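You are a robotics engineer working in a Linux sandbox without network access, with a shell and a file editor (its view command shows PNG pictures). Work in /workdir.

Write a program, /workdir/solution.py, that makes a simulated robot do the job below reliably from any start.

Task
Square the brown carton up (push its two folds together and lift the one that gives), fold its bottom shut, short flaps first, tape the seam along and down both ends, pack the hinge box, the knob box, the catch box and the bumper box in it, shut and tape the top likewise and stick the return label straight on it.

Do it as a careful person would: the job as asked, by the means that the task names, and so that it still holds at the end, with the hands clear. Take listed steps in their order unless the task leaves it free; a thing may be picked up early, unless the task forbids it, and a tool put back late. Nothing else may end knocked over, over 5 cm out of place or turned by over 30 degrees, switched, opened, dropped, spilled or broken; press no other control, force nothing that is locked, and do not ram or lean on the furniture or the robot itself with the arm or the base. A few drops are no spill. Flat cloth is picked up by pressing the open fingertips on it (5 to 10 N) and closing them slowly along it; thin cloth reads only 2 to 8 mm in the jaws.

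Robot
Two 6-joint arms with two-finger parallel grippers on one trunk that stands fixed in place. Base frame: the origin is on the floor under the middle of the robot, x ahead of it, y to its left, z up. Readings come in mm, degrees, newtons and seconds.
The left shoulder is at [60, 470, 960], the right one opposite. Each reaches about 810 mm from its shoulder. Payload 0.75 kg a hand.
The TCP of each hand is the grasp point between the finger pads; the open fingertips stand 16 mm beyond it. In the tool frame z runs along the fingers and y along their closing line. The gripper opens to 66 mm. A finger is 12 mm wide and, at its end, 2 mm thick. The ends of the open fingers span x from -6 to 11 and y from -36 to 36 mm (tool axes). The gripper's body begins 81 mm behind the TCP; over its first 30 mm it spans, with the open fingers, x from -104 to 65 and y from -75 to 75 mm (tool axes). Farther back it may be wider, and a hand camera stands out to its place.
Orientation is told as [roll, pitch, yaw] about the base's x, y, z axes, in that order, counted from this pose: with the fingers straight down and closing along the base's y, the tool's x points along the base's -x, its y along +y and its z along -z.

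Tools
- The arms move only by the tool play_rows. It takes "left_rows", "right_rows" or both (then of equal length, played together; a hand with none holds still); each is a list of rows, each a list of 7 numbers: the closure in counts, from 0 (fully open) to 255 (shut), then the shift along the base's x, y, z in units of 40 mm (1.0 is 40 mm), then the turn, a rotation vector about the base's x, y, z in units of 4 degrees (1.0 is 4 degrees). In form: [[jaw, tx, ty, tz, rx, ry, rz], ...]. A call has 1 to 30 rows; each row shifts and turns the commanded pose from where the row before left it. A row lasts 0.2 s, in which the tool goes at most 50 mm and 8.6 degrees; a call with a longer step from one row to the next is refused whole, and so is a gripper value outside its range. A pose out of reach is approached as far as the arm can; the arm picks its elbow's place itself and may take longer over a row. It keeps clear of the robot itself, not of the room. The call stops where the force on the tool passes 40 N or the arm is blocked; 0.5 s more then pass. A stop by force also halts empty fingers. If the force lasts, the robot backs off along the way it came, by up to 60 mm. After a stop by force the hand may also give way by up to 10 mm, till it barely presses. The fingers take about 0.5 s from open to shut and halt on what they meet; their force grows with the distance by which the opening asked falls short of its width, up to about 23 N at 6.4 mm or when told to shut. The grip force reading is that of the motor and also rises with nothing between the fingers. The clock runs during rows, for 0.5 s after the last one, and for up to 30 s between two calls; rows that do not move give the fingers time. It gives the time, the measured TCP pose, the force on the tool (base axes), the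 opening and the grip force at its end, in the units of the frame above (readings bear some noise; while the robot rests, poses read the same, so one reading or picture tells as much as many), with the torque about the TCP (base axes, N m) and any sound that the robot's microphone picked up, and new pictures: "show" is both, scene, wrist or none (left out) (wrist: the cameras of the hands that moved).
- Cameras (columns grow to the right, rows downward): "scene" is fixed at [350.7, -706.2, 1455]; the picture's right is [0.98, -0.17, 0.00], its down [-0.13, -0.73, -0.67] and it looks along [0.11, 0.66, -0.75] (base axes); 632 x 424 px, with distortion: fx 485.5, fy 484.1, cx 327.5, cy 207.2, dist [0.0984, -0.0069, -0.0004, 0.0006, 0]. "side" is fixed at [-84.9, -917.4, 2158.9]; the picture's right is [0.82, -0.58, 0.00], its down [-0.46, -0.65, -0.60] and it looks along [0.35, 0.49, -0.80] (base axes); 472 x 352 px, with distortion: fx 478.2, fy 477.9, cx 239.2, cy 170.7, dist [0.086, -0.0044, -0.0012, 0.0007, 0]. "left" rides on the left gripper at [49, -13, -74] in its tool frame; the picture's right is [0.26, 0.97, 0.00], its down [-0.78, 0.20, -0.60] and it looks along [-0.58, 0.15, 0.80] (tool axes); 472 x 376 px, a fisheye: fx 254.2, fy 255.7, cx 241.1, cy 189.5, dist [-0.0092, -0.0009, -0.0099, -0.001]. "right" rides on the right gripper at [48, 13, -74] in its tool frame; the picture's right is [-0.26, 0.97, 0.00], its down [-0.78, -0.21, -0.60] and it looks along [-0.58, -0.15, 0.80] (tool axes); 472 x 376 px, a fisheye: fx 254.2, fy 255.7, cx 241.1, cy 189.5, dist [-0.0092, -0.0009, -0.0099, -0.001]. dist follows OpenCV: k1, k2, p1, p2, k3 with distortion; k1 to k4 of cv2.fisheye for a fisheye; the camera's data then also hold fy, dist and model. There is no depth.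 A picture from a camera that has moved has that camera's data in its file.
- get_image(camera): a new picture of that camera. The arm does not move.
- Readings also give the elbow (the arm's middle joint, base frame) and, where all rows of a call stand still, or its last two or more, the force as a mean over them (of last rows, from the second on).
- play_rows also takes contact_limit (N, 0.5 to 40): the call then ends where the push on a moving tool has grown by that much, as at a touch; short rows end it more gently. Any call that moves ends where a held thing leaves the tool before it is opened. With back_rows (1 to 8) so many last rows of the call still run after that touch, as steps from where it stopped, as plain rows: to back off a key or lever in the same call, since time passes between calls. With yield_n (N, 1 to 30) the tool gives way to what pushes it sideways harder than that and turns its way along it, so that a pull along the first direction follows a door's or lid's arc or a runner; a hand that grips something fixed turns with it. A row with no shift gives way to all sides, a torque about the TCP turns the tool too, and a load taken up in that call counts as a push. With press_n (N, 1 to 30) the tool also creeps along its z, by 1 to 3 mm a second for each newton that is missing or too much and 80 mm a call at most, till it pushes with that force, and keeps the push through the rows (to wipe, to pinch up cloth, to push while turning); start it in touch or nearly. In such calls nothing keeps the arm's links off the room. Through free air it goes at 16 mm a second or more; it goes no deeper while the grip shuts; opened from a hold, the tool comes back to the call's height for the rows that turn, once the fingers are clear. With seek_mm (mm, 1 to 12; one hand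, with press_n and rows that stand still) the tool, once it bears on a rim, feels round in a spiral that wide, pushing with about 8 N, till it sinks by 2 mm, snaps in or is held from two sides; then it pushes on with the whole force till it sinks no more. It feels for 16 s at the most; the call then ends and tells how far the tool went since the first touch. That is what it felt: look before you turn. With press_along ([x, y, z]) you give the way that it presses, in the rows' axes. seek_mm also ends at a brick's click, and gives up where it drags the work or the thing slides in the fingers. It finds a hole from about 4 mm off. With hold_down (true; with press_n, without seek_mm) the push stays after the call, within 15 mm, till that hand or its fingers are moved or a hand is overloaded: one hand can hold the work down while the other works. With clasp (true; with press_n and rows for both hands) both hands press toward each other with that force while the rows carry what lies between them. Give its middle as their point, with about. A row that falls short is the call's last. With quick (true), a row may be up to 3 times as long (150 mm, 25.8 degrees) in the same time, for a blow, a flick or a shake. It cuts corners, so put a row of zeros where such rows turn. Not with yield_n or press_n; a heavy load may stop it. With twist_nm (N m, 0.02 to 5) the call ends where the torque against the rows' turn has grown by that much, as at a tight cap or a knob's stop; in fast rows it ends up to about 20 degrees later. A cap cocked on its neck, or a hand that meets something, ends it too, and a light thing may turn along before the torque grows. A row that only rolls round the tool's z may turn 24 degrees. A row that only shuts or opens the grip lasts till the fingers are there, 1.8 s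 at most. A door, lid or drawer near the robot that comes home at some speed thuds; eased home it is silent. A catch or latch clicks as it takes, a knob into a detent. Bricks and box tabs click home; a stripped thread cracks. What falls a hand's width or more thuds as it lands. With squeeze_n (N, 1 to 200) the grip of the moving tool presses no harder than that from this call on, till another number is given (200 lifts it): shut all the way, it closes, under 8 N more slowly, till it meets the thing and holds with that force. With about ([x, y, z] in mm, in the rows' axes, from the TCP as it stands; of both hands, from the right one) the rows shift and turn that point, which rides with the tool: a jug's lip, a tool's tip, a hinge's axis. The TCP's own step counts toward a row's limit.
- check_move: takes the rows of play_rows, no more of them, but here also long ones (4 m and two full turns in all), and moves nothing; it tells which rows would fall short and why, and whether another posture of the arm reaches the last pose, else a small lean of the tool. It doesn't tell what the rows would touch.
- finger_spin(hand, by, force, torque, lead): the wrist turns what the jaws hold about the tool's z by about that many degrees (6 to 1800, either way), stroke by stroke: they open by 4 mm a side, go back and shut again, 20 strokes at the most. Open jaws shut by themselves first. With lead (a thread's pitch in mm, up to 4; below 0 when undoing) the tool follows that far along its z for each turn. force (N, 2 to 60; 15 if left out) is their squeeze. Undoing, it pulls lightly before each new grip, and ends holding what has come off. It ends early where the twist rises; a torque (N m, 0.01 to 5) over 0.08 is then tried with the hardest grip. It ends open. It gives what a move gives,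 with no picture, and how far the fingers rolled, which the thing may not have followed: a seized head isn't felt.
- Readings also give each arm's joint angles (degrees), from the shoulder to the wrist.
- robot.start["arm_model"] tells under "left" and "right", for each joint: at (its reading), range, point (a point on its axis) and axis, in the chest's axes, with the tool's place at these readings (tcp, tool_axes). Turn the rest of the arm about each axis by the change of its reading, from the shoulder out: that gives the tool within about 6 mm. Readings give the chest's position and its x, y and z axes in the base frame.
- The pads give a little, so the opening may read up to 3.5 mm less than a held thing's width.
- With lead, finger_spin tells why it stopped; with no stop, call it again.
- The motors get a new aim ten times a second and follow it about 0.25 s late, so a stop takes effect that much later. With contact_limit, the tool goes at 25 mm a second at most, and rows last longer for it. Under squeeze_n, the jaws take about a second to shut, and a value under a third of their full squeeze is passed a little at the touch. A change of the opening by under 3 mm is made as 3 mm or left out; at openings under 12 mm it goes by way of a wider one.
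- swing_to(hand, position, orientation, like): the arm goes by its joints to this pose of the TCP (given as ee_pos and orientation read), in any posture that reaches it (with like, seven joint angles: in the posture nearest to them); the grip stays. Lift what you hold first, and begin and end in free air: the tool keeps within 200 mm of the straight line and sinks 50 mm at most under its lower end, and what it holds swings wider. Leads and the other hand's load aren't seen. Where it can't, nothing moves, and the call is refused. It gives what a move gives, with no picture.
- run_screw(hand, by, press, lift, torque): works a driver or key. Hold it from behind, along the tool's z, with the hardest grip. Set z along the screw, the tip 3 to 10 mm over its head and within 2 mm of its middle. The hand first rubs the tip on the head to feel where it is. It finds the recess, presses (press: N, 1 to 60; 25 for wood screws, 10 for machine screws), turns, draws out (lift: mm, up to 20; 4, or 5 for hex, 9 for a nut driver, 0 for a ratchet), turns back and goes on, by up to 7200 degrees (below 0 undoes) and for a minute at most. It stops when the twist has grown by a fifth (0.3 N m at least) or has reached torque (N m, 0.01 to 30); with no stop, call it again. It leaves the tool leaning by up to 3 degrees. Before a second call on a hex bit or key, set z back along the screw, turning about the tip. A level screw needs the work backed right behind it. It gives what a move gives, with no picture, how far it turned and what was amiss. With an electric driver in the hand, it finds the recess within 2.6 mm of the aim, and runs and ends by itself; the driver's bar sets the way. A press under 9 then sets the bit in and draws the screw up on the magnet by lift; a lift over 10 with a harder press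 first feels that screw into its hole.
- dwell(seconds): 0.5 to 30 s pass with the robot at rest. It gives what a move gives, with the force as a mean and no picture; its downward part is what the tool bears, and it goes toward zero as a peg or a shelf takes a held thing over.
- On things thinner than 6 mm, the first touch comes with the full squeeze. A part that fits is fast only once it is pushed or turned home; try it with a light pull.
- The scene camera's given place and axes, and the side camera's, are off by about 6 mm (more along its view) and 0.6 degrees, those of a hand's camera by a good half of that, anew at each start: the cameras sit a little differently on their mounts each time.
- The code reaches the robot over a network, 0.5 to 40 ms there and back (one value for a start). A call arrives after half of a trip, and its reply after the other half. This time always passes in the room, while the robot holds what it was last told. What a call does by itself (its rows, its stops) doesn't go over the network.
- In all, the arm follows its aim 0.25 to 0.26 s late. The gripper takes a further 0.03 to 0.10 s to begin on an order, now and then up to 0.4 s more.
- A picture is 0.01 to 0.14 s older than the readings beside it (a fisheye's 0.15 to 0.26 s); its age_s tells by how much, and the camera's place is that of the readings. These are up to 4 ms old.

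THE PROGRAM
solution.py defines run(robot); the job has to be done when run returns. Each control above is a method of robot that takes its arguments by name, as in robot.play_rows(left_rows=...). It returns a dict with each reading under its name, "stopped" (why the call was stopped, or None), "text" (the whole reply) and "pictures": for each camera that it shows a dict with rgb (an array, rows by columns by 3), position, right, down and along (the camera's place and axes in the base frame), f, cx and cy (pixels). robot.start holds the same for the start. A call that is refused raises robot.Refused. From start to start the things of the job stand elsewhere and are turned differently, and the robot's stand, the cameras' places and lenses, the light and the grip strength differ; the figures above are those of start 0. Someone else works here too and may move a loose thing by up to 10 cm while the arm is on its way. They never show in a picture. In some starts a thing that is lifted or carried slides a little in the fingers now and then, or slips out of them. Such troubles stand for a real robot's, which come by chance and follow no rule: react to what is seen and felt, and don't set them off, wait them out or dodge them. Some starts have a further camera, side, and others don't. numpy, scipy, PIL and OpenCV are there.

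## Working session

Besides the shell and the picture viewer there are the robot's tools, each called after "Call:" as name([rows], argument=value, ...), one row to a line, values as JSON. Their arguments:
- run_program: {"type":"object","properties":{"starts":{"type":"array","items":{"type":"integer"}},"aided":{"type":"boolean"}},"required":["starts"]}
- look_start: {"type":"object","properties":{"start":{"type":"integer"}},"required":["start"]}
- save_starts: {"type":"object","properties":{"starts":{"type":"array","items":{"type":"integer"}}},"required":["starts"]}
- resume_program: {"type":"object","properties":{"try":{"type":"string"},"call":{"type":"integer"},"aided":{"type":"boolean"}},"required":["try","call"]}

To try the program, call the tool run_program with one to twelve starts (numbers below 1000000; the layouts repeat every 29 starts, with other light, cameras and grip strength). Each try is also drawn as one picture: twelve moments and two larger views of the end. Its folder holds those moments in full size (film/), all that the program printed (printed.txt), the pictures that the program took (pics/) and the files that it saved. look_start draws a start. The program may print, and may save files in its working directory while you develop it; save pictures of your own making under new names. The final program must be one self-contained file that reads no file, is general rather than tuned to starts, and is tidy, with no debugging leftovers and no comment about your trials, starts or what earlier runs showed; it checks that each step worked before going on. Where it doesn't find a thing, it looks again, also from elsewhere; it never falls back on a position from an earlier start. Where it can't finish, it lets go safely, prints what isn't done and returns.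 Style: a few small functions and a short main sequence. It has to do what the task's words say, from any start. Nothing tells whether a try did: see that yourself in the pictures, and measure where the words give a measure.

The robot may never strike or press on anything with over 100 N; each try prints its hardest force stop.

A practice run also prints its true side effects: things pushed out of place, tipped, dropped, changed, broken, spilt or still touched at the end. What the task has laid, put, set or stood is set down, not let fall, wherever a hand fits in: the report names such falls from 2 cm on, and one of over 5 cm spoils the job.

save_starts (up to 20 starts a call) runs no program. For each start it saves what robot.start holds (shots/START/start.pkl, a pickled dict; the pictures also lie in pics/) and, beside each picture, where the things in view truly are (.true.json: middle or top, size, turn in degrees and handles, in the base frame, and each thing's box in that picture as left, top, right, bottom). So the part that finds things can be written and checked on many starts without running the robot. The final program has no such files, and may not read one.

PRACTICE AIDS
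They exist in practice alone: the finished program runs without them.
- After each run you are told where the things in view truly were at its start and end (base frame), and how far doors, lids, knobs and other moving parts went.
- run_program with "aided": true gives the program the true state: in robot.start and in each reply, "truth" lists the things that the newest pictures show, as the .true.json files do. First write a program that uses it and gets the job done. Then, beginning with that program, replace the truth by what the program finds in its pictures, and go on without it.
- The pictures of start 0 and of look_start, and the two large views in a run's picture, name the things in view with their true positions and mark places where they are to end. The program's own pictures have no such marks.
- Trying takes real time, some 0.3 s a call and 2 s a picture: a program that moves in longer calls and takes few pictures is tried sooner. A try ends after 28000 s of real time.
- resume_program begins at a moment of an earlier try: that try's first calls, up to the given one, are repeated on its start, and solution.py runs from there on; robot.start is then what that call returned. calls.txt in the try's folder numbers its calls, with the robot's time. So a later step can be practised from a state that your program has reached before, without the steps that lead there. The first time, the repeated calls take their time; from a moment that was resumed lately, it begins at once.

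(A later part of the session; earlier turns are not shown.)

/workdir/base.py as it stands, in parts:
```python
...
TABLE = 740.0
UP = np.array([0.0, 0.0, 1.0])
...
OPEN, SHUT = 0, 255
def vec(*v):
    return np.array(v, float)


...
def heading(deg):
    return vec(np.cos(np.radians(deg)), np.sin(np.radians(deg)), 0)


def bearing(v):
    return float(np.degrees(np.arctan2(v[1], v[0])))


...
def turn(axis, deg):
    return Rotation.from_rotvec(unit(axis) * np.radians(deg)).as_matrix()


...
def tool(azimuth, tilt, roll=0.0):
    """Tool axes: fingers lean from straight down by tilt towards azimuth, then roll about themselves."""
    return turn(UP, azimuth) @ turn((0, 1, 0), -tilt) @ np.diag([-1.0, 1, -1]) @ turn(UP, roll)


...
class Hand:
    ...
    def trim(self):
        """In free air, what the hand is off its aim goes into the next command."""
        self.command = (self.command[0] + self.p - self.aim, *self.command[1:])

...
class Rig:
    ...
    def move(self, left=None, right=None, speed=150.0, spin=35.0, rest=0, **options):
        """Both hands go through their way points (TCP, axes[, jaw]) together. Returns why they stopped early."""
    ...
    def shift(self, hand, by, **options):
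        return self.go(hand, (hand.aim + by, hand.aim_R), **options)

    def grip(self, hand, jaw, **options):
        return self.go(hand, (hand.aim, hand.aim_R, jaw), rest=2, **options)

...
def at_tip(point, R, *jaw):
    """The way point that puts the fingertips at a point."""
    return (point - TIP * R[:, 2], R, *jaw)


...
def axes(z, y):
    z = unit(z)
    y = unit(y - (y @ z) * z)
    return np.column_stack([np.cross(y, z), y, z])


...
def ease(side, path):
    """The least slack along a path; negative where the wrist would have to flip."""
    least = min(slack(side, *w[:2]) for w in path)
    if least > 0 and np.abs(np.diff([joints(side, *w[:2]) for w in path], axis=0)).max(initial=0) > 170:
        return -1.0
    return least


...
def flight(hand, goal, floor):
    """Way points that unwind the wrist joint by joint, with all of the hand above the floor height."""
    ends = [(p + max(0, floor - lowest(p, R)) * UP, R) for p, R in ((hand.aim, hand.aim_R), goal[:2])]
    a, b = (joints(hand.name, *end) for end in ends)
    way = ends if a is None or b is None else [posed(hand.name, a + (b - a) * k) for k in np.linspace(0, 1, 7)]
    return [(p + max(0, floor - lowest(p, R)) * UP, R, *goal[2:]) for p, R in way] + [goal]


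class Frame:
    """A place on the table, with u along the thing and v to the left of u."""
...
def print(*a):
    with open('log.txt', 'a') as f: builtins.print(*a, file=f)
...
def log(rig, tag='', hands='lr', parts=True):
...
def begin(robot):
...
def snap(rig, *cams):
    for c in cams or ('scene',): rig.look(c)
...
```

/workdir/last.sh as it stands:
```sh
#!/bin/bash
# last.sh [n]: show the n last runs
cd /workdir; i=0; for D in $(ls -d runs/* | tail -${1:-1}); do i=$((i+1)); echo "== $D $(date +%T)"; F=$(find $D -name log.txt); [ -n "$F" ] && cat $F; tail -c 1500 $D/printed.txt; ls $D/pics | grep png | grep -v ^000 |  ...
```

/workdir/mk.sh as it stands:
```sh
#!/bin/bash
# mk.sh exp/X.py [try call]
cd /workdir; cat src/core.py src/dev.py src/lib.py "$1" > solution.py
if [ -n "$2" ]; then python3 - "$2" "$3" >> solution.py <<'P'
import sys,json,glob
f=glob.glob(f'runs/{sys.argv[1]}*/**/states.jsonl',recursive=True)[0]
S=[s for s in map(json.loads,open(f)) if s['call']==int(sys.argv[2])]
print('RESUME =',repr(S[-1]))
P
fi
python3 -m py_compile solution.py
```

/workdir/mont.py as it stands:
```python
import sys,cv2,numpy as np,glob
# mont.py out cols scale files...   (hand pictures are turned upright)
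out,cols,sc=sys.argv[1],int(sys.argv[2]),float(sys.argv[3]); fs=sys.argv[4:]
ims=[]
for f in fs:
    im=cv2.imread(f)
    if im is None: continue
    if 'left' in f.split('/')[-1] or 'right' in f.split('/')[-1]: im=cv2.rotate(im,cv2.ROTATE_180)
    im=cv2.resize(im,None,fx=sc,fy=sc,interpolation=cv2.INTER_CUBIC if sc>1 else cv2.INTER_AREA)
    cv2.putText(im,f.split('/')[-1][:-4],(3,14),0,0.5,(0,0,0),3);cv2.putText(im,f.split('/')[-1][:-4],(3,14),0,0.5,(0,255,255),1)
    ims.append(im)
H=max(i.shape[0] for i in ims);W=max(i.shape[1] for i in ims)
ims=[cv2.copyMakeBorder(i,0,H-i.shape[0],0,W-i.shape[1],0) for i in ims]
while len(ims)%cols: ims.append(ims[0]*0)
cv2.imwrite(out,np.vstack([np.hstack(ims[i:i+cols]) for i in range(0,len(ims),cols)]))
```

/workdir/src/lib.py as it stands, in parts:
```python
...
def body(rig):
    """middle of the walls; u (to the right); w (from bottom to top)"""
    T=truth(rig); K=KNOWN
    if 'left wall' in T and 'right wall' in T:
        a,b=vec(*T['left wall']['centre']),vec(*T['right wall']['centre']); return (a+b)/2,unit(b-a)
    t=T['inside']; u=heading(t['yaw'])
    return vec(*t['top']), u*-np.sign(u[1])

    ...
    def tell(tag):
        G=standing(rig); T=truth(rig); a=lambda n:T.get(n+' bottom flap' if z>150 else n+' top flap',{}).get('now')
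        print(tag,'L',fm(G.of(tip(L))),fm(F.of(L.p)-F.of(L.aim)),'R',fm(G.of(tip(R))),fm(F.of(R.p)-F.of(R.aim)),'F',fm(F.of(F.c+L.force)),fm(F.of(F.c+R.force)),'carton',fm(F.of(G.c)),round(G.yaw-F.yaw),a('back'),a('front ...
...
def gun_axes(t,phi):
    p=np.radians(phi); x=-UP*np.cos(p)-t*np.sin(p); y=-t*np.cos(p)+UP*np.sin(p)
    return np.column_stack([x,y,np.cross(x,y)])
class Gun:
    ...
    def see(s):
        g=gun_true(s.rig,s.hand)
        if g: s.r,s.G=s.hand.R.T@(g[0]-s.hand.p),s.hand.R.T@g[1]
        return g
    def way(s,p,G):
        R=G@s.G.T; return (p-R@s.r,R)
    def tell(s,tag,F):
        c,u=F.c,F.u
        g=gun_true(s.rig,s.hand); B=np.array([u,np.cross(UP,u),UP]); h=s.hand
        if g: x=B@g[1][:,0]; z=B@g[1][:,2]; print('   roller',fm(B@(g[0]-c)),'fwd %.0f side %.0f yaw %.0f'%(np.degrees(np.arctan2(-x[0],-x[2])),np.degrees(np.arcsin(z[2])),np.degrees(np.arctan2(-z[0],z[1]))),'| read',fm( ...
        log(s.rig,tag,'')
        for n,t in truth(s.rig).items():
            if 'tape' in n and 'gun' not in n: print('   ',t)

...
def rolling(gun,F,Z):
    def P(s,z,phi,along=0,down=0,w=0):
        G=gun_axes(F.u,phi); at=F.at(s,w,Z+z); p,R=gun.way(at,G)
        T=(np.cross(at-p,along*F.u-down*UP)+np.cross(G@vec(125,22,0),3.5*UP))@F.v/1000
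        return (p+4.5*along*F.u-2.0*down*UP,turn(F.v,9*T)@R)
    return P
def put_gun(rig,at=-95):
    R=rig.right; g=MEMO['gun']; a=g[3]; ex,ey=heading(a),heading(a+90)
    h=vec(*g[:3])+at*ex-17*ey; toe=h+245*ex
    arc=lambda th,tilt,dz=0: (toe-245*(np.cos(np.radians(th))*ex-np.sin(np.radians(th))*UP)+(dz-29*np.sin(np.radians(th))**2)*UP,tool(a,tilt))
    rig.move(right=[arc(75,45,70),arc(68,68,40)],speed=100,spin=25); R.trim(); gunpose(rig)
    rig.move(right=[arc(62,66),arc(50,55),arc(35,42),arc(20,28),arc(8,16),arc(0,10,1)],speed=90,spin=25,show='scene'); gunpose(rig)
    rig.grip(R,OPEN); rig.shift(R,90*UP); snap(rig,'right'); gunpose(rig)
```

```bash
cd /workdir && ./last.sh | cut -c1-170 | sed 's/lbf.*carton/ c/'; python3 mont.py v/m.png 3 0.8 $(ls P/*.png | grep -v 000_ | tail -5)
```

```text
== runs/055_start6 21:09:06
  #94 heard rip
   roller 143,9,174 fwd 35 side 2 yaw 0 | read 140,-4,158 aim 125,0,156 F -5,-5,-7
[go (95, 12, 45, 0, 8)] #94 Kbf=90 Ktf=2 fbf=90  c:325,-138,866 y-47 t90 inside:381,-85,911 y-47
    T -0.54 21.7
   roller 165,12,170 fwd 39 side 2 yaw -1 | read 160,-1,152 aim 145,-0,151 F -5,-4,-6
[go (112, 12, 50, 0, 8)] #95 Kbf=90 Ktf=2 fbf=90  c:325,-138,866 y-47 t90 inside:381,-85,911 y-47
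    T -0.56 21.7
   roller 159,11,182 fwd 54 side 3 yaw -0 | read 149,-2,164 aim 131,0,169 F -5,-3,-5
[go (126, 2, 60, 0, 3)] #96 Kbf=90 Ktf=2 fbf=90  c:325,-138,866 y-47 t90 inside:381,-85,911 y-47
    T -0.66 21.7
   roller 157,9,191 fwd 87 side 3 yaw -1 | read 138,1,176 aim 131,-0,183 F -7,-4,-3
[go (134, -14, 87)] #97 Kbf=90 Ktf=2 fbf=90  c:325,-138,866 y-47 t90 inside:381,-85,911 y-47
    T -0.68 21.7
   roller 111,12,203 fwd 91 side 2 yaw -2 | read 90,1,189 aim 86,-0,196 F 8,5,-8
[go (122, -16, 87, -7)] #98 Kbf=90 Ktf=2 fbf=90  c:325,-138,866 y-47 t90 inside:381,-85,911 y-47
    T -0.58 21.7
   roller 112,15,189 fwd 93 side 2 yaw -2 | read 90,3,174 aim 86,0,164 F -6,-4,0
[go (122, -48, 87, -7)] #99 Kbf=90 Ktf=2 fbf=90  c:325,-138,866 y-47 t90 inside:381,-85,911 y-47
    T -0.02 21.7
   roller 113,14,190 fwd 68 side 2 yaw -1 | read 100,2,169 aim 97,0,156 F 8,5,-2
[go (124, -48, 60, -2)] #100 Kbf=90 Ktf=2 fbf=90  c:325,-138,866 y-47 t90 inside:381,-85,911 y-47
    T 0.30 21.7
   roller 127,14,154 fwd 33 side 2 yaw -1 | read 112,-1,143 aim 84,0,147 F 6,6,-4
[go (122, -46, 32, -2)] #101 Kbf=90 Ktf=2 fbf=90  c:325,-138,866 y-47 t90 inside:381,-85,911 y-47
    T -0.68 22.4
  #102 heard snap
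   roller 207,-54,229 fwd 9 side -0 yaw 2 | read 205,-60,222 aim 194,-60,219 F 3,5,-2
[go (200, 40, 10, 0, 0, -60)] #102 Kbf=90 Ktf=2 fbf=90  c:325,-138,866 y-47 t90 inside:381,-85,911 y-47
    T -0.19 22.0
[off] #103 l: tip 421,30,1009 e -1,-0,-0 F 7,-4,-0 w66 | Kbf=90 Ktf=2 fbf=90  c:325,-138,866 y-47 t90 inside:381,-85,911 y-47
   gun ('696,-396,913', 54.0, 74, '691,-431,1001', '752,1074')
   gun ('619,-459,783', 33.0, 6, '550,-524,790', '739,828')
   gun ('618,-464,769', 32.0, 0, '548,-528,769', '740,798')
124_scene 131_scene 134_scene 137_scene 140_right 141_scene 
```

View /workdir/v/m.png

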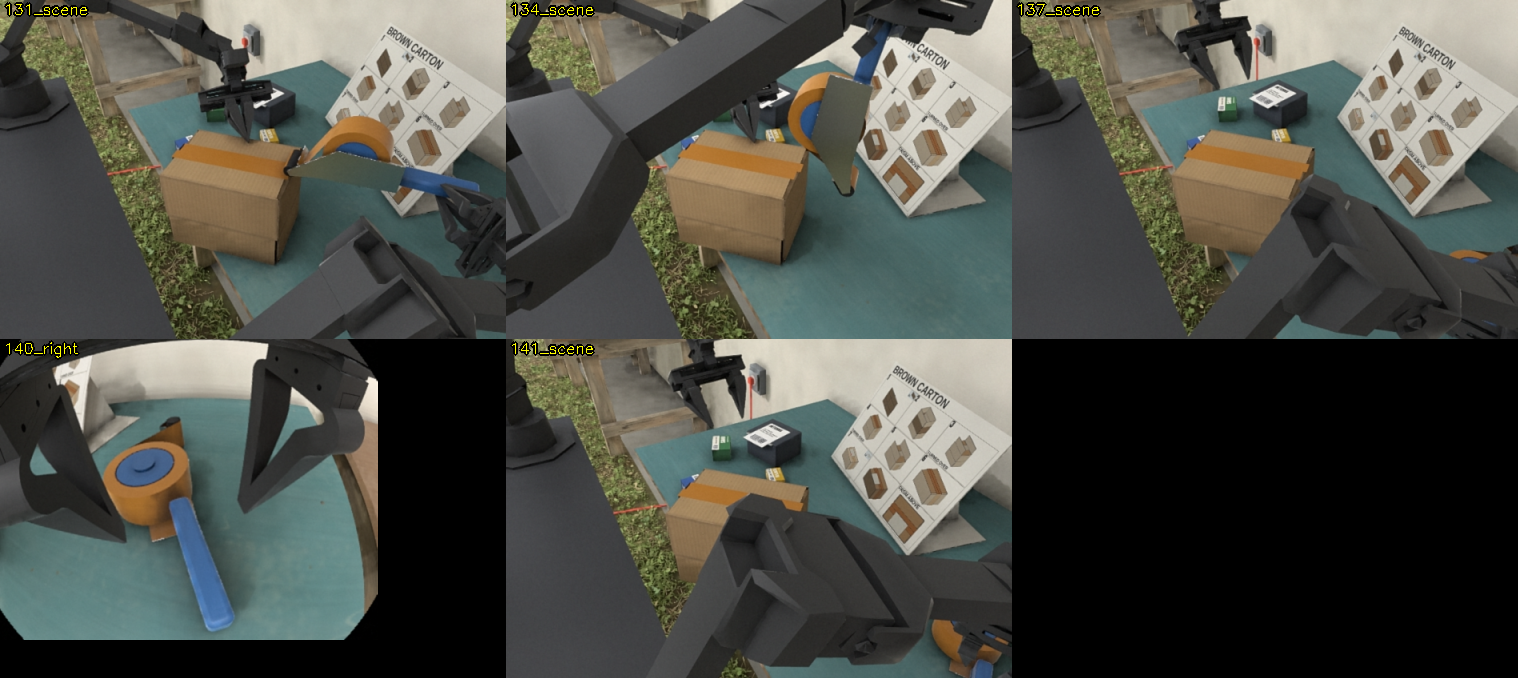

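```bash
cd /workdir && cat >> src/lib.py <<'P'
def lay_down(rig,F,to):
    L,R=rig.left,rig.right; RL,RR=tool(F.yaw-10,50),tool(F.yaw+150,50)
    def both(*ws): return dict(left=[at_tip(F.at(-111-a,w,z),RL,SHUT) for a,b,w,z in ws],right=[at_tip(F.at(111+b,w,z),RR,SHUT) for a,b,w,z in ws])
    a=both((35,35,-45,200))
    rig.move(left=flight(L,a['left'][0],TABLE+200),right=flight(R,a['right'][0],TABLE+200),speed=200,spin=42)
    rig.move(**both((22,22,-45,130))); L.trim(); R.trim()
    rig.move(**both((-3,0,-45,130),(-3,-28,-45,130)),speed=50); log(rig,'clasped')
    rig.move(**both((-3,-28,-30,165),(-3,-28,0,190),(-3,-28,to,195)),speed=60,show='scene'); log(rig,'lifted')
    rig.move(**both((-3,-28,to,120)),speed=60,show='scene'); log(rig,'laid')
    rig.move(**both((5,5,to,120),(30,30,to,130),(40,40,to,220)),speed=80); log(rig,'free')
def stand_path(A,B,beta,th0,du,end=76,far=238):
    def at(F,w,z,th,back=0,jaw=SHUT):
        H=turn(-F.u,th); R=axes(H@heading(F.yaw+90+beta),H@UP)
        if R[:,0]@F.u<0: R=R@turn(UP,180)
        return (F.at(du,w,z)-back*R[:,2],R,jaw)
    mix=lambda k: Frame(*(A.c+k*(B.c-A.c))[:2],A.yaw+k*(B.yaw-A.yaw)); d=np.hypot(far,150)
    return [at(A,-112,160,th0,55,OPEN),at(A,-112,160,th0,0,OPEN),at(A,-110,180,th0),at(A,-98,210,th0+5),at(A,-75,min(250,d+10),th0+18),at(mix(.15),-45,d+14,60),
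            at(mix(.55),-20,d+24,68),at(B,-8,d+24,end),at(B,-8,d-2,end),at(B,28,(d+far)/2+2,end),at(B,66,far-2,end)]
def stand_plan(A,B,far):
    return max((min(ease('right',stand_path(A,B,b,t,5,far=far)),15)-0.2*abs(t-25)-0.1*abs(b-10),b,t) for b in (-20,-10,0,10,20) for t in (20,30,40))
def stand_up(rig,A,B,far=238):
    R=rig.right; s,b,t=stand_plan(A,B,far); way=stand_path(A,B,b,t,5,far=far); print('stand',s,b,t)
    rig.move(right=flight(R,way[0],TABLE+175),speed=200,spin=42); R.trim()
    rig.move(right=way[1],speed=80); log(rig,'at flap','r')
    rig.move(right=way[2],speed=40,rest=2); log(rig,'pinched','r')
    rig.move(right=way[3:8],speed=110,show='scene'); log(rig,'hanging','r')
    rig.move(right=way[8:],speed=70); log(rig,'down','r')
    rig.grip(R,128); rig.shift(R,-55*R.aim_R[:,2],show='scene'); log(rig,'off','r')
P
cat > exp/h6.py <<'P'
def run(robot):
    rig=begin(robot); L,R=rig.left,rig.right
    F=Frame(*Frame(380,-86,-47).at(3.5,0,0)[:2],-47); Z=179
    A=lambda s,w,z,jaw,az=45,t=50: at_tip(F.at(s,w,Z+z),tool(F.yaw-az,t),jaw)
    def go(*ws,speed=40,**k):
        P=rolling(gun,F,Z); rig.move(right=[P(*w) for w in ws],speed=speed,spin=20,**k); gun.tell('go %s'%(ws[-1],),F); print('    T %.2f'%(vec(*rig.reply['right_ft_torque'])@F.v),R.width); return 'rip' in str(rig.reply.get('heard'))
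    snap(rig,'scene'); gun=Gun(rig,R)
    go((100,12,8,0,10)); go((112,28,20),(135,20,60),(145,-10,87),show='scene'); R.trim(); gun.see()
    P0=rolling(gun,F,Z); R.aim,R.aim_R=R.p,R.R
    def go(*ws,speed=40,**k):
        rig.move(right=[(lambda p,Rr:(p+4.5*w[3]*F.u,Rr))(*gun.way(F.at(w[0],0,Z+w[1]),gun_axes(F.u,w[2]))) for w in ws],speed=speed,spin=20,**k); gun.tell('go %s'%(ws[-1],),F); print('    T %.2f'%(vec(*rig.reply['right_ft_torque'])@F.v),R.width)
    go((140,-20,87,0)); go((122,-20,87,-7)); go((122,-52,87,-7),show='scene'); go((150,-52,87,0),(170,-20,60,0),(190,50,20,0),speed=50,show='scene')
    rig.move(left=[A(0,58,30,SHUT,58,55),A(-60,110,90,OPEN,40,45)],speed=80); log(rig,'off','l')
    put_gun(rig); lay_down(rig,F,45); snap(rig,'scene')
    c,u=body(rig); print(c,bearing(u))
    rig.move(left=flight(L,(vec(300,170,1080),tool(-45,30)),TABLE+200),speed=200,spin=42)
    stand_up(rig,Frame(*c[:2],bearing(u)),Frame(410,-100,-45),165)
P
./mk.sh exp/h6.py 054 92
```

```text
(no output)
```

Call:
resume_program(try="054_start6", call=92, aided=true)

```text
start 6: the program ran to its end; ended at 227 s after 20 calls; force stops 0; side effects: none; picture: runs/056_start6/film.png
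truly, at the start (base frame, mm): brown carton middle [493.0, -78.0, 742.0], turned -79.0 degrees; hinge box middle [391.0, 192.0, 755.0], turned 93.0 degrees; brown carton inside top [450.0, -86.0, 818.0], turned -79.0 degrees; knob box middle [530.0, 343.0, 760.0], turned -116.0 degrees; catch box middle [477.0, 127.0, 754.0], turned 36.0 degrees; bumper box middle [597.0, 144.0, 752.0], turned -108.0 degrees; return label middle [637.0, 261.0, 815.0], turned -75.0 degrees; brown carton front bottom flap middle [406.0, -94.0, 742.0], turned to 0.0 degrees (shut 90.0, open 0.0); brown carton left bottom flap middle [404.0, -59.0, 748.0], turned to 0.0 degrees (shut 90.0, open 0.0); brown carton back bottom flap middle [434.0, -242.0, 751.0], turned to 0.0 degrees (shut 90.0, open 0.0); label feeder middle [663.0, 268.0, 777.0], turned -75.0 degrees; brown carton right bottom flap middle [444.0, -275.0, 744.0], turned to -0.0 degrees (shut 90.0, open 0.0); brown carton left wall middle [487.0, -43.0, 748.0], turned to 2.0 degrees (shut 90.0, open 0.0); brown carton back wall middle [521.0, -225.0, 751.0], turned to 178.0 degrees (shut 90.0, open 0.0); brown carton right wall middle [528.0, -260.0, 744.0], turned to 2.0 degrees (shut 90.0, open 0.0); brown carton left top flap middle [570.0, -28.0, 748.0], turned to 0.0 degrees (shut 90.0, open 0.0)
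truly, at the end (base frame, mm): brown carton middle [431.0, -52.0, 895.0], turned -38.0 degrees; hinge box middle [391.0, 192.0, 755.0], turned 93.0 degrees; brown carton inside top [458.0, -17.0, 819.0], turned -38.0 degrees; knob box middle [530.0, 343.0, 760.0], turned -116.0 degrees; catch box middle [477.0, 127.0, 754.0], turned 36.0 degrees; bumper box middle [597.0, 144.0, 752.0], turned -108.0 degrees; return label middle [637.0, 261.0, 815.0], turned -75.0 degrees; brown carton left wall middle [345.0, 14.0, 818.0], turned to 87.4 degrees (shut 90.0, open 0.0); brown carton front top flap middle [377.0, -122.0, 895.0], turned to 1.2 degrees (shut 90.0, open 0.0); brown carton right wall middle [522.0, -122.0, 818.0], turned to 87.4 degrees (shut 90.0, open 0.0); brown carton right top flap middle [470.0, -190.0, 819.0], turned to -0.0 degrees (shut 90.0, open 0.0); brown carton left bottom flap middle [402.0, 26.0, 820.0], turned to 94.3 degrees (shut 90.0, open 0.0); brown carton right bottom flap middle [519.0, -64.0, 817.0], turned to 94.1 degrees (shut 90.0, open 0.0); brown carton front bottom flap middle [462.0, -12.0, 857.0], turned to 90.4 degrees (shut 90.0, open 0.0); brown carton left top flap middle [293.0, -53.0, 818.0], turned to -0.0 degrees (shut 90.0, open 0.0); brown carton back bottom flap middle [467.0, -16.0, 780.0], turned to 90.4 degrees (shut 90.0, open 0.0)
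truly, parts that move: brown carton front bottom flap turns from 90 (shut) to 0 (open) degrees: 0 at the start, 0 to 90.4 on the way, 90.4 at the end; brown carton left bottom flap turns from 90 (shut) to 0 (open) degrees: 0 at the start, 0 to 94.9 on the way, 94.3 at the end; brown carton back bottom flap turns from 90 (shut) to 0 (open) degrees: 0 at the start, 0 to 90.4 on the way, 90.4 at the end; brown carton right bottom flap turns from 90 (shut) to 0 (open) degrees: -0 at the start, -0 to 94.1 on the way, 94.1 at the end; brown carton left wall turns from 90 (shut) to 0 (open) degrees: 2 at the start, 2 to 87.4 on the way, 87.4 at the end; brown carton back wall turns from 90 (shut) to 0 (open) degrees: 178 at the start, 92.6 to 178 on the way, 92.6 at the end; brown carton right wall turns from 90 (shut) to 0 (open) degrees: 2 at the start, 2 to 87.4 on the way, 87.4 at the end; brown carton left top flap turns from 90 (shut) to 0 (open) degrees: 0 at the start, 0 to 0 on the way, -0 at the end
```

```bash
cd /workdir && ./last.sh | cut -c1-190 | sed 's/lbf.*carton/ c/;s/Kbf.*carton/ c/'; python3 mont.py v/m.png 4 0.7 $(ls P/*scene.png | grep -v 000_ | tail -9 | sed 3d)
```

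```text
== runs/056_start6 21:13:41
  #94 heard rip
   roller 94,8,190 fwd 10 side 1 yaw -1 | read 96,5,187 aim 92,0,171 F -2,-3,-1
[go (100, 12, 8, 0, 10)] #94 Kbf=90 fbf=90  c:324,-139,866 y-47 t90 inside:380,-86,911 y-47
    T -0.02 21.7
   roller 167,9,193 fwd 86 side 3 yaw -2 | read 149,1,179 aim 142,-0,187 F -7,-4,-3
[go (145, -10, 87)] #96 Kbf=90 fbf=90  c:325,-139,866 y-47 t90 inside:380,-86,911 y-47
    T -0.69 21.7
   roller 142,1,153 fwd 86 side -0 yaw -0 | read 141,-2,152 aim 140,-0,159 F 8,6,-8
[go (140, -20, 87, 0)] #97 Kbf=90 fbf=90  c:325,-139,866 y-47 t90 inside:380,-86,911 y-47
    T -0.47 21.7
  #98 heard rip
   roller 126,5,129 fwd 80 side -1 yaw -4 | read 116,-3,147 aim 91,0,159 F 14,4,-7
[go (122, -20, 87, -7)] #98 Kbf=90 Ktf=2 fbf=90  c:325,-138,866 y-47 t90 inside:380,-86,911 y-47
    T -0.85 23.2
   roller 126,8,100 fwd 79 side -1 yaw -4 | read 115,-3,119 aim 91,0,127 F 0,-5,-1
[go (122, -52, 87, -7)] #99 Kbf=90 Ktf=2 fbf=90  c:325,-138,866 y-47 t90 inside:380,-85,911 y-47
    T -0.84 23.2
  #101 heard snap
   roller 213,-1,213 fwd 18 side -2 yaw -3 | read 196,-2,227 aim 190,0,229 F 0,2,-6
[go (190, 50, 20, 0)] #101 Kbf=90 Ktf=2 fbf=90  c:325,-138,866 y-47 t90
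    T -0.26 22.0
[off] #102 l: tip 420,28,1009 e -2,-2,0 F 6,-5,0 w66 | Kbf=90 Ktf=2 fbf=90  c:325,-138,866 y-47 t90
   gun ('693,-393,913', 52.0, 73, '685,-430,1000', '752,1073')
   gun ('618,-458,783', 33.0, 6, '550,-524,789', '739,827')
   gun ('617,-467,769', 35.0, 0, '551,-535,769', '740,798')
[clasped] #110 l: tip 270,-42,868 e -6,-1,-2 F -6,8,3 w0 | r: tip 424,-197,871 e 17,-17,1 F 11,-4,0 w0 | Kbf=90 fbf=90  c:326,-142,867 y-43 t90 inside:378,-86,912 y-4
[lifted] #111 l: tip 338,22,928 e -3,1,-7 F -1,-1,-2 w0 | r: tip 493,-138,936 e 20,-20,1 F -3,-7,-0 w0 | Kbf=90 fbf=90  c:398,-79,938 y-46 t148 inside:454,-24,897 y-4
  #112 left hand out of reach, approached as far as the arm can row 3 (row 3: the arm can't take that pose from this posture; short by 4.0 mm and 0.0 degrees)
  FATAL ["row 3 (row 3: the arm can't take that pose from this posture; short by 4.0 mm and 0.0 degrees)"] [57.9, 14.4, 0.0, 114.5, -16.1, 1.7, 16.8] [23.3, 34.7, 0.0, 80.9, 54.8, 66.6, -104
125_scene 127_scene 128_scene 131_scene 132_scene 133_scene 136_scene 139_right 143_scene 144_scene 
```

View /workdir/v/m.png

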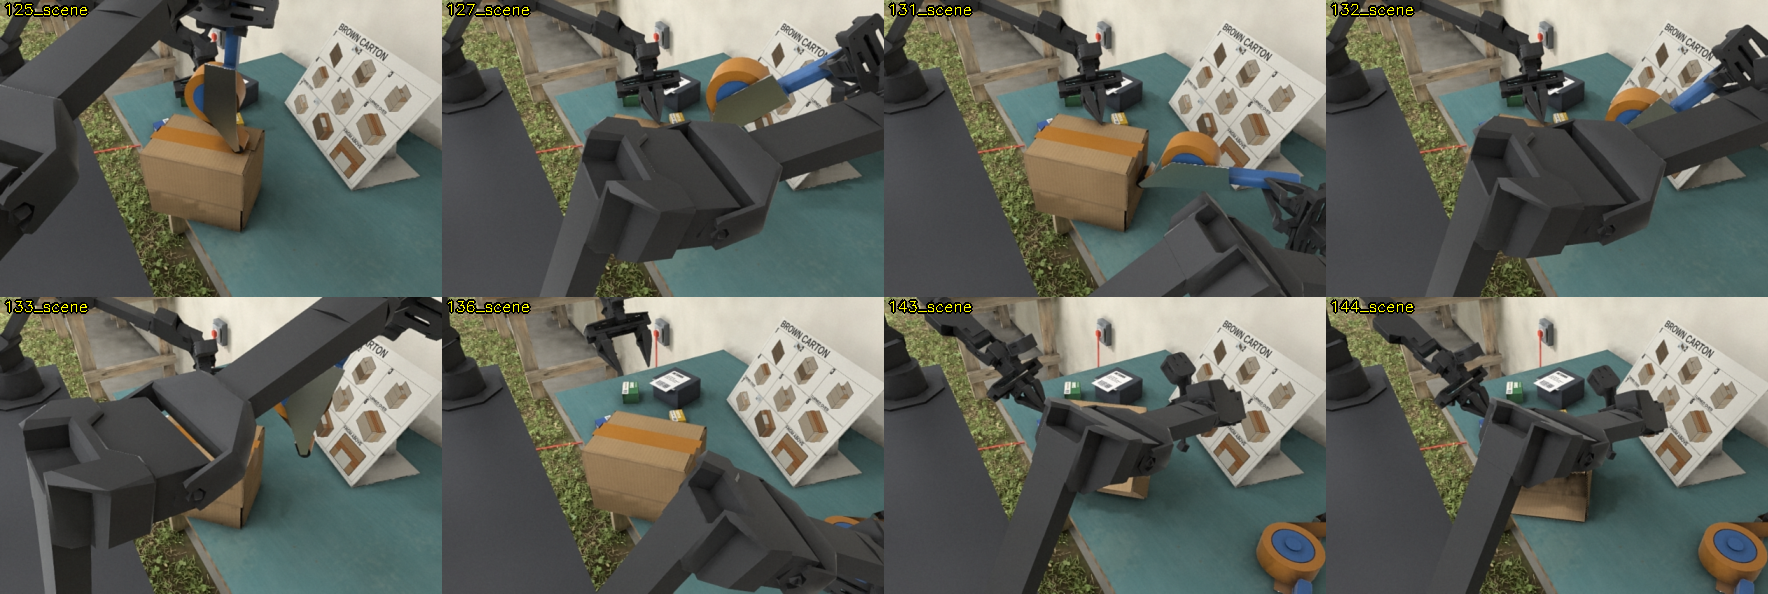

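```bash
cd /workdir && cat > exp/h7.py <<'P'
def run(robot):
    rig=begin(robot); L,R=rig.left,rig.right
    F=Frame(*Frame(380,-86,-47).at(3.5,0,0)[:2],-47); to=45
    RL,RR=tool(F.yaw-40,50),tool(F.yaw+150,50)
    def both(*ws): return dict(left=[at_tip(F.at(-111-a,w,z),RL,SHUT) for a,b,w,z in ws],right=[at_tip(F.at(111+b,w,z),RR,SHUT) for a,b,w,z in ws])
    rig.move(**both((-3,-28,to,195)),spin=20)
    rig.move(**both((-3,-28,to,120)),speed=60); log(rig,'laid')
    rig.move(**both((5,5,to,120),(30,30,to,130),(40,40,to,220)),speed=80,show='both'); log(rig,'free')
    c,u=body(rig); print(c,bearing(u))
    rig.move(left=flight(L,(vec(300,170,1080),tool(-45,30)),TABLE+200),speed=200,spin=42)
    stand_up(rig,Frame(*c[:2],bearing(u)),Frame(410,-100,-45),165)
    rig.move(right=(vec(400,-330,1050),tool(45,30)),show='both'); log(rig,'end')
P
./mk.sh exp/h7.py 056 111
```

```text
(no output)
```

Call:
resume_program(try="056_start6", call=111, aided=true)

```text
start 6: the program ran to its end; ended at 227 s after 1 calls; force stops 0; side effects: none; picture: runs/057_start6/film.png
truly, at the start (base frame, mm): brown carton middle [493.0, -78.0, 742.0], turned -79.0 degrees; hinge box middle [391.0, 192.0, 755.0], turned 93.0 degrees; brown carton inside top [450.0, -86.0, 818.0], turned -79.0 degrees; knob box middle [530.0, 343.0, 760.0], turned -116.0 degrees; catch box middle [477.0, 127.0, 754.0], turned 36.0 degrees; bumper box middle [597.0, 144.0, 752.0], turned -108.0 degrees; return label middle [637.0, 261.0, 815.0], turned -75.0 degrees; brown carton front bottom flap middle [406.0, -94.0, 742.0], turned to 0.0 degrees (shut 90.0, open 0.0); brown carton left bottom flap middle [404.0, -59.0, 748.0], turned to 0.0 degrees (shut 90.0, open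 0.0); brown carton back bottom flap middle [434.0, -242.0, 751.0], turned to 0.0 degrees (shut 90.0, open 0.0); label feeder middle [663.0, 268.0, 777.0], turned -75.0 degrees; brown carton right bottom flap middle [444.0, -275.0, 744.0], turned to -0.0 degrees (shut 90.0, open 0.0); brown carton left wall middle [487.0, -43.0, 748.0], turned to 2.0 degrees (shut 90.0, open 0.0); brown carton back wall middle [521.0, -225.0, 751.0], turned to 178.0 degrees (shut 90.0, open 0.0); brown carton right wall middle [528.0, -260.0, 744.0], turned to 2.0 degrees (shut 90.0, open 0.0); brown carton left top flap middle [570.0, -28.0, 748.0], turned to 0.0 degrees (shut 90.0, open 0.0)
truly, at the end (base frame, mm): brown carton middle [431.0, -52.0, 895.0], turned -38.0 degrees; hinge box middle [391.0, 192.0, 755.0], turned 93.0 degrees; brown carton inside top [458.0, -17.0, 819.0], turned -38.0 degrees; knob box middle [530.0, 343.0, 760.0], turned -116.0 degrees; catch box middle [477.0, 127.0, 754.0], turned 36.0 degrees; bumper box middle [597.0, 144.0, 752.0], turned -108.0 degrees; return label middle [637.0, 261.0, 815.0], turned -75.0 degrees; brown carton front top flap middle [377.0, -122.0, 895.0], turned to 1.2 degrees (shut 90.0, open 0.0); brown carton left wall middle [345.0, 14.0, 818.0], turned to 87.4 degrees (shut 90.0, open 0.0); brown carton left bottom flap middle [402.0, 26.0, 820.0], turned to 94.3 degrees (shut 90.0, open 0.0); brown carton right wall middle [522.0, -122.0, 818.0], turned to 87.4 degrees (shut 90.0, open 0.0); brown carton right top flap middle [470.0, -190.0, 819.0], turned to -0.0 degrees (shut 90.0, open 0.0); brown carton front bottom flap middle [462.0, -12.0, 857.0], turned to 90.4 degrees (shut 90.0, open 0.0); brown carton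 right bottom flap middle [519.0, -64.0, 817.0], turned to 94.1 degrees (shut 90.0, open 0.0); brown carton left top flap middle [293.0, -53.0, 818.0], turned to -0.0 degrees (shut 90.0, open 0.0); brown carton back bottom flap middle [467.0, -16.0, 780.0], turned to 90.4 degrees (shut 90.0, open 0.0)
truly, parts that move: brown carton front bottom flap turns from 90 (shut) to 0 (open) degrees: 0 at the start, 0 to 90.4 on the way, 90.4 at the end; brown carton left bottom flap turns from 90 (shut) to 0 (open) degrees: 0 at the start, 0 to 94.9 on the way, 94.3 at the end; brown carton back bottom flap turns from 90 (shut) to 0 (open) degrees: 0 at the start, 0 to 90.4 on the way, 90.4 at the end; brown carton right bottom flap turns from 90 (shut) to 0 (open) degrees: -0 at the start, -0 to 94.1 on the way, 94.1 at the end; brown carton left wall turns from 90 (shut) to 0 (open) degrees: 2 at the start, 2 to 87.4 on the way, 87.4 at the end; brown carton back wall turns from 90 (shut) to 0 (open) degrees: 178 at the start, 92.6 to 178 on the way, 92.6 at the end; brown carton right wall turns from 90 (shut) to 0 (open) degrees: 2 at the start, 2 to 87.4 on the way, 87.4 at the end; brown carton left top flap turns from 90 (shut) to 0 (open) degrees: 0 at the start, 0 to 0 on the way, -0 at the end
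```

```bash
cd /workdir && ./last.sh | cut -c1-220 | sed 's/lbf.*carton/ c/;s/Kbf.*carton/ c/'; python3 mont.py v/m.png 4 0.7 $(ls P/*.png | grep -v 000_ | tail -8 )
```

```text
== runs/057_start6 21:16:06
  #112 left hand out of reach, approached as far as the arm can row 2 (row 2: the arm can't take that pose from this posture; short by 3.0 mm and 2.0 degrees)
  FATAL ["row 2 (row 2: the arm can't take that pose from this posture; short by 3.0 mm and 2.0 degrees)"] [57.1, 11.5, 0.0, 113.4, 15.3, 5.8, -17.1] [23.4, 32.0, 0.0, 78.9, 53.3, 68.8, -100.6]
148_scene 
```

View /workdir/v/m.png

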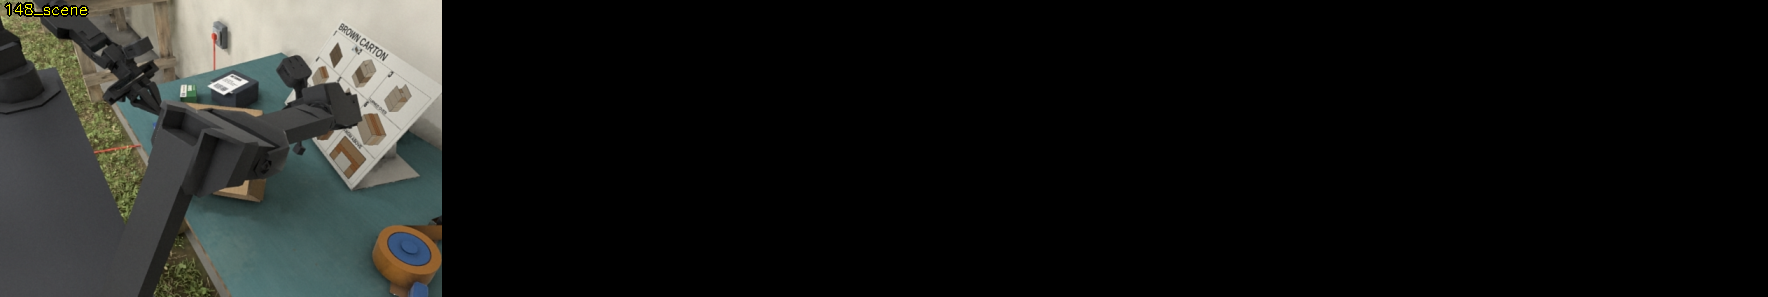

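```bash
cd /workdir && sed -i 's/RL,RR=tool(F.yaw-40,50)/RL,RR=tool(F.yaw-10,34)/' exp/h7.py && sed -i 's/RL,RR=tool(F.yaw-10,50)/RL,RR=tool(F.yaw-10,36)/' src/lib.py && ./mk.sh exp/h7.py 056 111
```

```text
(no output)
```

Call:
resume_program(try="056_start6", call=111, aided=true)

```text
start 6: the program ran to its end; ended at 253 s after 12 calls; force stops 0; side effects: none; picture: runs/058_start6/film.png
truly, at the start (base frame, mm): brown carton middle [493.0, -78.0, 742.0], turned -79.0 degrees; hinge box middle [391.0, 192.0, 755.0], turned 93.0 degrees; brown carton inside top [450.0, -86.0, 818.0], turned -79.0 degrees; knob box middle [530.0, 343.0, 760.0], turned -116.0 degrees; catch box middle [477.0, 127.0, 754.0], turned 36.0 degrees; bumper box middle [597.0, 144.0, 752.0], turned -108.0 degrees; return label middle [637.0, 261.0, 815.0], turned -75.0 degrees; brown carton front bottom flap middle [406.0, -94.0, 742.0], turned to 0.0 degrees (shut 90.0, open 0.0); brown carton left bottom flap middle [404.0, -59.0, 748.0], turned to 0.0 degrees (shut 90.0, open 0.0); brown carton back bottom flap middle [434.0, -242.0, 751.0], turned to 0.0 degrees (shut 90.0, open 0.0); label feeder middle [663.0, 268.0, 777.0], turned -75.0 degrees; brown carton right bottom flap middle [444.0, -275.0, 744.0], turned to -0.0 degrees (shut 90.0, open 0.0); brown carton left wall middle [487.0, -43.0, 748.0], turned to 2.0 degrees (shut 90.0, open 0.0); brown carton back wall middle [521.0, -225.0, 751.0], turned to 178.0 degrees (shut 90.0, open 0.0); brown carton right wall middle [528.0, -260.0, 744.0], turned to 2.0 degrees (shut 90.0, open 0.0); brown carton left top flap middle [570.0, -28.0, 748.0], turned to 0.0 degrees (shut 90.0, open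 0.0)
truly, at the end (base frame, mm): brown carton middle [449.0, -37.0, 792.0], turned -52.0 degrees; hinge box middle [391.0, 192.0, 755.0], turned 93.0 degrees; knob box middle [530.0, 343.0, 760.0], turned -116.0 degrees; catch box middle [477.0, 127.0, 754.0], turned 36.0 degrees; bumper box middle [597.0, 144.0, 752.0], turned -108.0 degrees; return label middle [637.0, 261.0, 815.0], turned -75.0 degrees; brown carton right top flap middle [460.0, -174.0, 877.0], turned to -0.0 degrees (shut 90.0, open 0.0); brown carton back top flap middle [332.0, -136.0, 881.0], turned to 1.1 degrees (shut 90.0, open 0.0); brown carton left top flap middle [321.0, 1.0, 877.0], turned to -0.0 degrees (shut 90.0, open 0.0); brown carton right wall middle [460.0, -174.0, 792.0], turned to 87.7 degrees (shut 90.0, open 0.0); brown carton front top flap middle [448.0, -37.0, 881.0], turned to 0.5 degrees (shut 90.0, open 0.0); brown carton back wall middle [332.0, -137.0, 792.0], turned to 92.3 degrees (shut 90.0, open 0.0); brown carton left wall middle [321.0, 1.0, 792.0], turned to 87.7 degrees (shut 90.0, open 0.0); brown carton right bottom flap middle [435.0, -145.0, 746.0], turned to 90.9 degrees (shut 90.0, open 0.0); brown carton back bottom flap middle [362.0, -113.0, 742.0], turned to 90.3 degrees (shut 90.0, open 0.0); blue tape gun middle [617.0, -467.0, 769.0], turned 35.0 degrees
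truly, parts that move: brown carton front bottom flap turns from 90 (shut) to 0 (open) degrees: 0 at the start, 0 to 90.4 on the way, 90.3 at the end; brown carton left bottom flap turns from 90 (shut) to 0 (open) degrees: 0 at the start, 0 to 94.9 on the way, 91.7 at the end; brown carton back bottom flap turns from 90 (shut) to 0 (open) degrees: 0 at the start, 0 to 90.4 on the way, 90.3 at the end; brown carton right bottom flap turns from 90 (shut) to 0 (open) degrees: -0 at the start, -0 to 91.7 on the way, 90.9 at the end; brown carton left wall turns from 90 (shut) to 0 (open) degrees: 2 at the start, 2 to 87.7 on the way, 87.7 at the end; brown carton back wall turns from 90 (shut) to 0 (open) degrees: 178 at the start, 92.3 to 178 on the way, 92.3 at the end; brown carton right wall turns from 90 (shut) to 0 (open) degrees: 2 at the start, 2 to 87.7 on the way, 87.7 at the end; brown carton left top flap turns from 90 (shut) to 0 (open) degrees: 0 at the start, 0 to 0 on the way, -0 at the end
```

```bash
cd /workdir && ./last.sh | cut -c1-220 | sed 's/lbf.*carton/ c/;s/Kbf.*carton/ c/'; python3 mont.py v/m.png 4 0.7 $(ls P/*.png | grep -v 000_ | tail -8 )
```

```text
== runs/058_start6 21:17:38
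[laid] #113 l: tip 345,15,886 e 3,-6,26 F -9,14,26 w0 | r: tip 479,-108,892 e 7,10,32 F 2,-0,22 w0 | Kbf=90 fbf=90  c:434,-57,895 y-37 t180 inside:461,-22,818 y-37
[free] #114 l: tip 314,53,959 e 2,0,-1 F 0,0,-4 w0 | r: tip 521,-166,959 e 2,2,-1 F 2,1,-3 w0 | Kbf=90 fbf=90  c:432,-64,895 y-35 t180 inside:458,-28,819 y-35
[434. -66. 818.] -35.1806993612421
stand 7.745951087331552 -20 30
[at flap] #117 r: tip 385,-152,892 e -1,1,-0 F -2,-3,2 w66 | fbf=90  c:432,-64,895 y-35 t180 inside:458,-28,819 y-35
[pinched] #118 r: tip 387,-148,917 e 0,2,4 F -0,1,-3 w3 | fbf=90 ftf=-14  c:440,-60,902 y-37 t175 inside:461,-29,822 y-37
[hanging] #119 r: tip 415,-111,971 e 0,-1,-1 F -3,-5,-2 w2 | fbf=90 ftf=-2  c:408,-74,868 y-50 t105
[down] #120 r: tip 468,-55,900 e 1,3,12 F -6,-5,11 w3 |  c:453,-36,792 y-52 t87
[off] #122 r: tip 443,-52,937 e -2,1,-1 F 2,2,-2 w33 | fbf=90  c:449,-37,792 y-52 t90
[end] #123 l: tip 306,163,1070 e 1,-2,4 F 0,-1,-0 w0 | r: tip 405,-325,1034 e -1,-1,-2 F 5,2,0 w33 |  c:449,-37,792 y-52 t90
149_scene 152_left 152_right 152_scene 157_scene 160_scene 161_right 161_scene 
```

View /workdir/v/m.png

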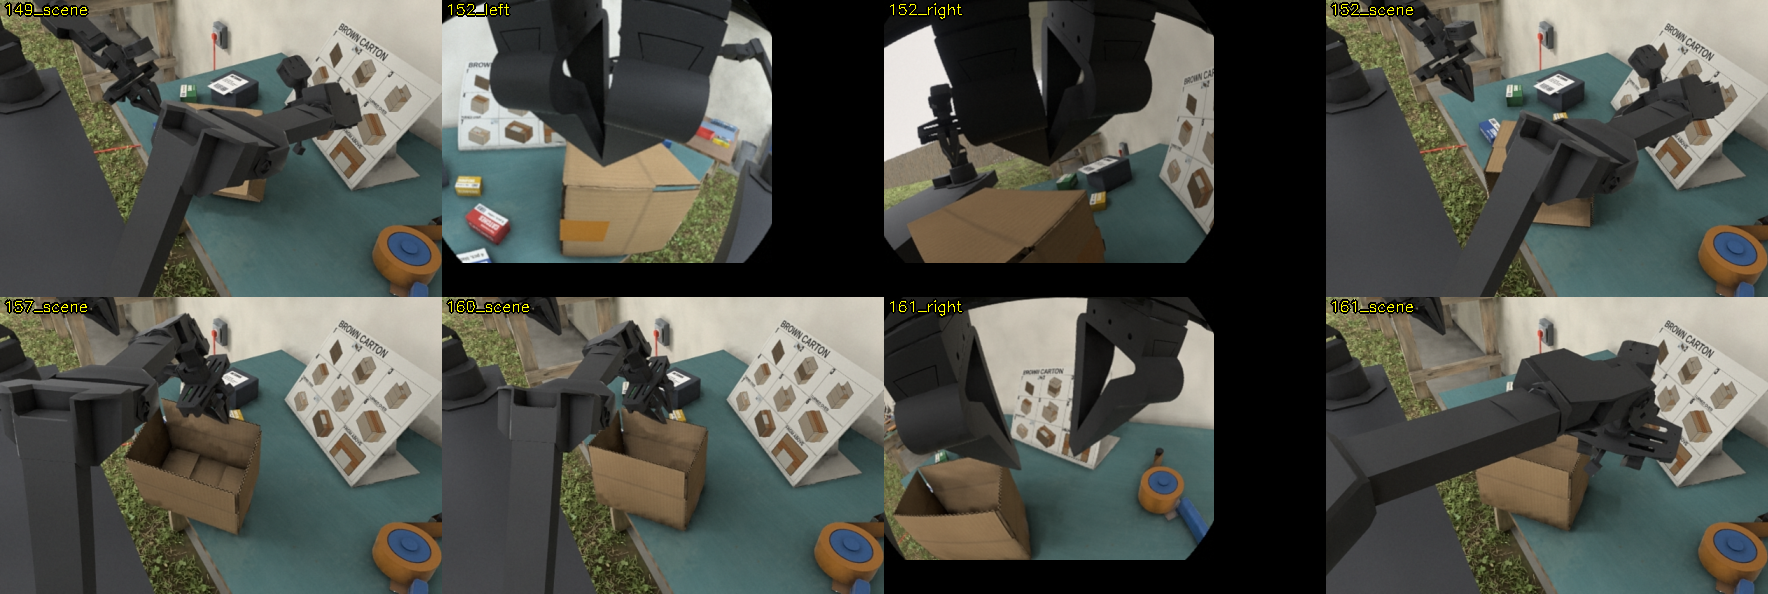

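```bash
cd /workdir && cat src/core.py src/dev.py src/lib.py > base.py && cat > t_pack.py <<'P'
from base import *
import builtins; print=builtins.print
def boxpts(x,y,z,st=5):
    g=[np.linspace(a,b,max(2,int(abs(b-a)/st)+1)) for a,b in (x,y,z)]
    X=np.stack(np.meshgrid(*g,indexing='ij'),-1); m=np.zeros(X.shape[:3],int)
    for i in range(3):
        sl=[slice(None)]*3
        for e in (0,-1): sl[i]=e; m[tuple(sl)]+=1
    return X[m>=1]
H=np.vstack([boxpts((-22,22),(-75,75),(-100,-75)),boxpts((45,65),(0,26),(-92,-72)),boxpts((-104,-55),(-21,21),(-125,-80)),boxpts((-25,25),(-32,32),(-200,-100),8),boxpts((-37,20),(-55,55),(-75,-55),8)])
def window(R,z):
    Q=H@R.T; Q=Q[Q[:,2]+z<179+3]
    Q=np.vstack([Q,[[0,0,0]]])
    return (-106-Q[:,0].min(),106-Q[:,0].max()),(-71-Q[:,1].min(),71-Q[:,1].max())
if __name__=='__main__':
  for z in (55,65,75,85,95):
    print('TCP z',z)
    for az in (90,75,60,45,30,15,0):
        out=[]
        for t in (0,10,20,30,40):
            s,w=window(tool(az,t),z); out.append('%4.0f..%-4.0f|%4.0f..%-4.0f'%(*s,*w) if w[1]-w[0]>-6 and s[1]>s[0] else ' '*21)
        print('  az',az,' '.join(out))
P
python3 t_pack.py
```

```text
TCP z 55
  az 90                                                                                                              
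  az 75                                                                                                              
  az 60                                                                                                              
  az 45                                                                                                              
  az 30                                                                                                              
  az 15                                                                                                              
  az 0                                                                                                              
TCP z 65
  az 90                                                                    -31..31  |  31..30    -31..31  |  55..59  
  az 75                                                                    -16..38  |  28..26    -13..42  |  59..54  
  az 60                                                                     -7..50  |  26..25     -0..57  |  54..50  
  az 45                                                                     -4..62  |  31..27      6..72  |  41..37  
  az 30                                                                                                              
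  az 15                                                                                                              
  az 0                                                                                                              
TCP z 75
  az 90                                              -31..31  |  22..16    -31..31  |  31..49    -31..31  |  50..71  
  az 75                                              -19..35  |  18..12    -16..38  |  28..45    -13..42  |  54..64  
  az 60                                              -14..44  |  14..13     -7..50  |  26..40     -0..57  |  50..50  
  az 45                                              -14..52  |  21..17     -4..64  |  31..29      4..72  |  39..37  
  az 30                                                                                                              
  az 15                                                                                                              
  az 0                                                                                                              
TCP z 85
  az 90                                              -31..31  |  22..42    -31..31  |  31..63    -31..31  |  39..71  
  az 75                                              -19..35  |  18..37    -16..38  |  28..52    -13..42  |  44..64  
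  az 60                                              -14..44  |  14..30     -7..50  |  26..40     -0..57  |  40..50  
  az 45                                              -14..56  |  21..21     -4..64  |  31..29      4..72  |  39..37  
  az 30                                                                                                              
  az 15                                                                                                              
  az 0                                                                                                              
TCP z 95
  az 90                        -31..31  |   9..44    -31..31  |  22..55    -31..31  |  31..66    -31..31  |  38..71  
  az 75                        -24..31  |   6..31    -19..35  |  18..41    -16..38  |  28..52    -13..42  |  39..64  
  az 60                        -22..37  |  -1..20    -14..44  |  14..30     -7..50  |  26..40     -0..57  |  37..50  
  az 45                        -27..47  |   8..12    -14..56  |  21..21     -4..64  |  31..29      4..72  |  39..37  
  az 30                                                                                                              
  az 15                                                                                                              
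  az 0                                                                                                              
```

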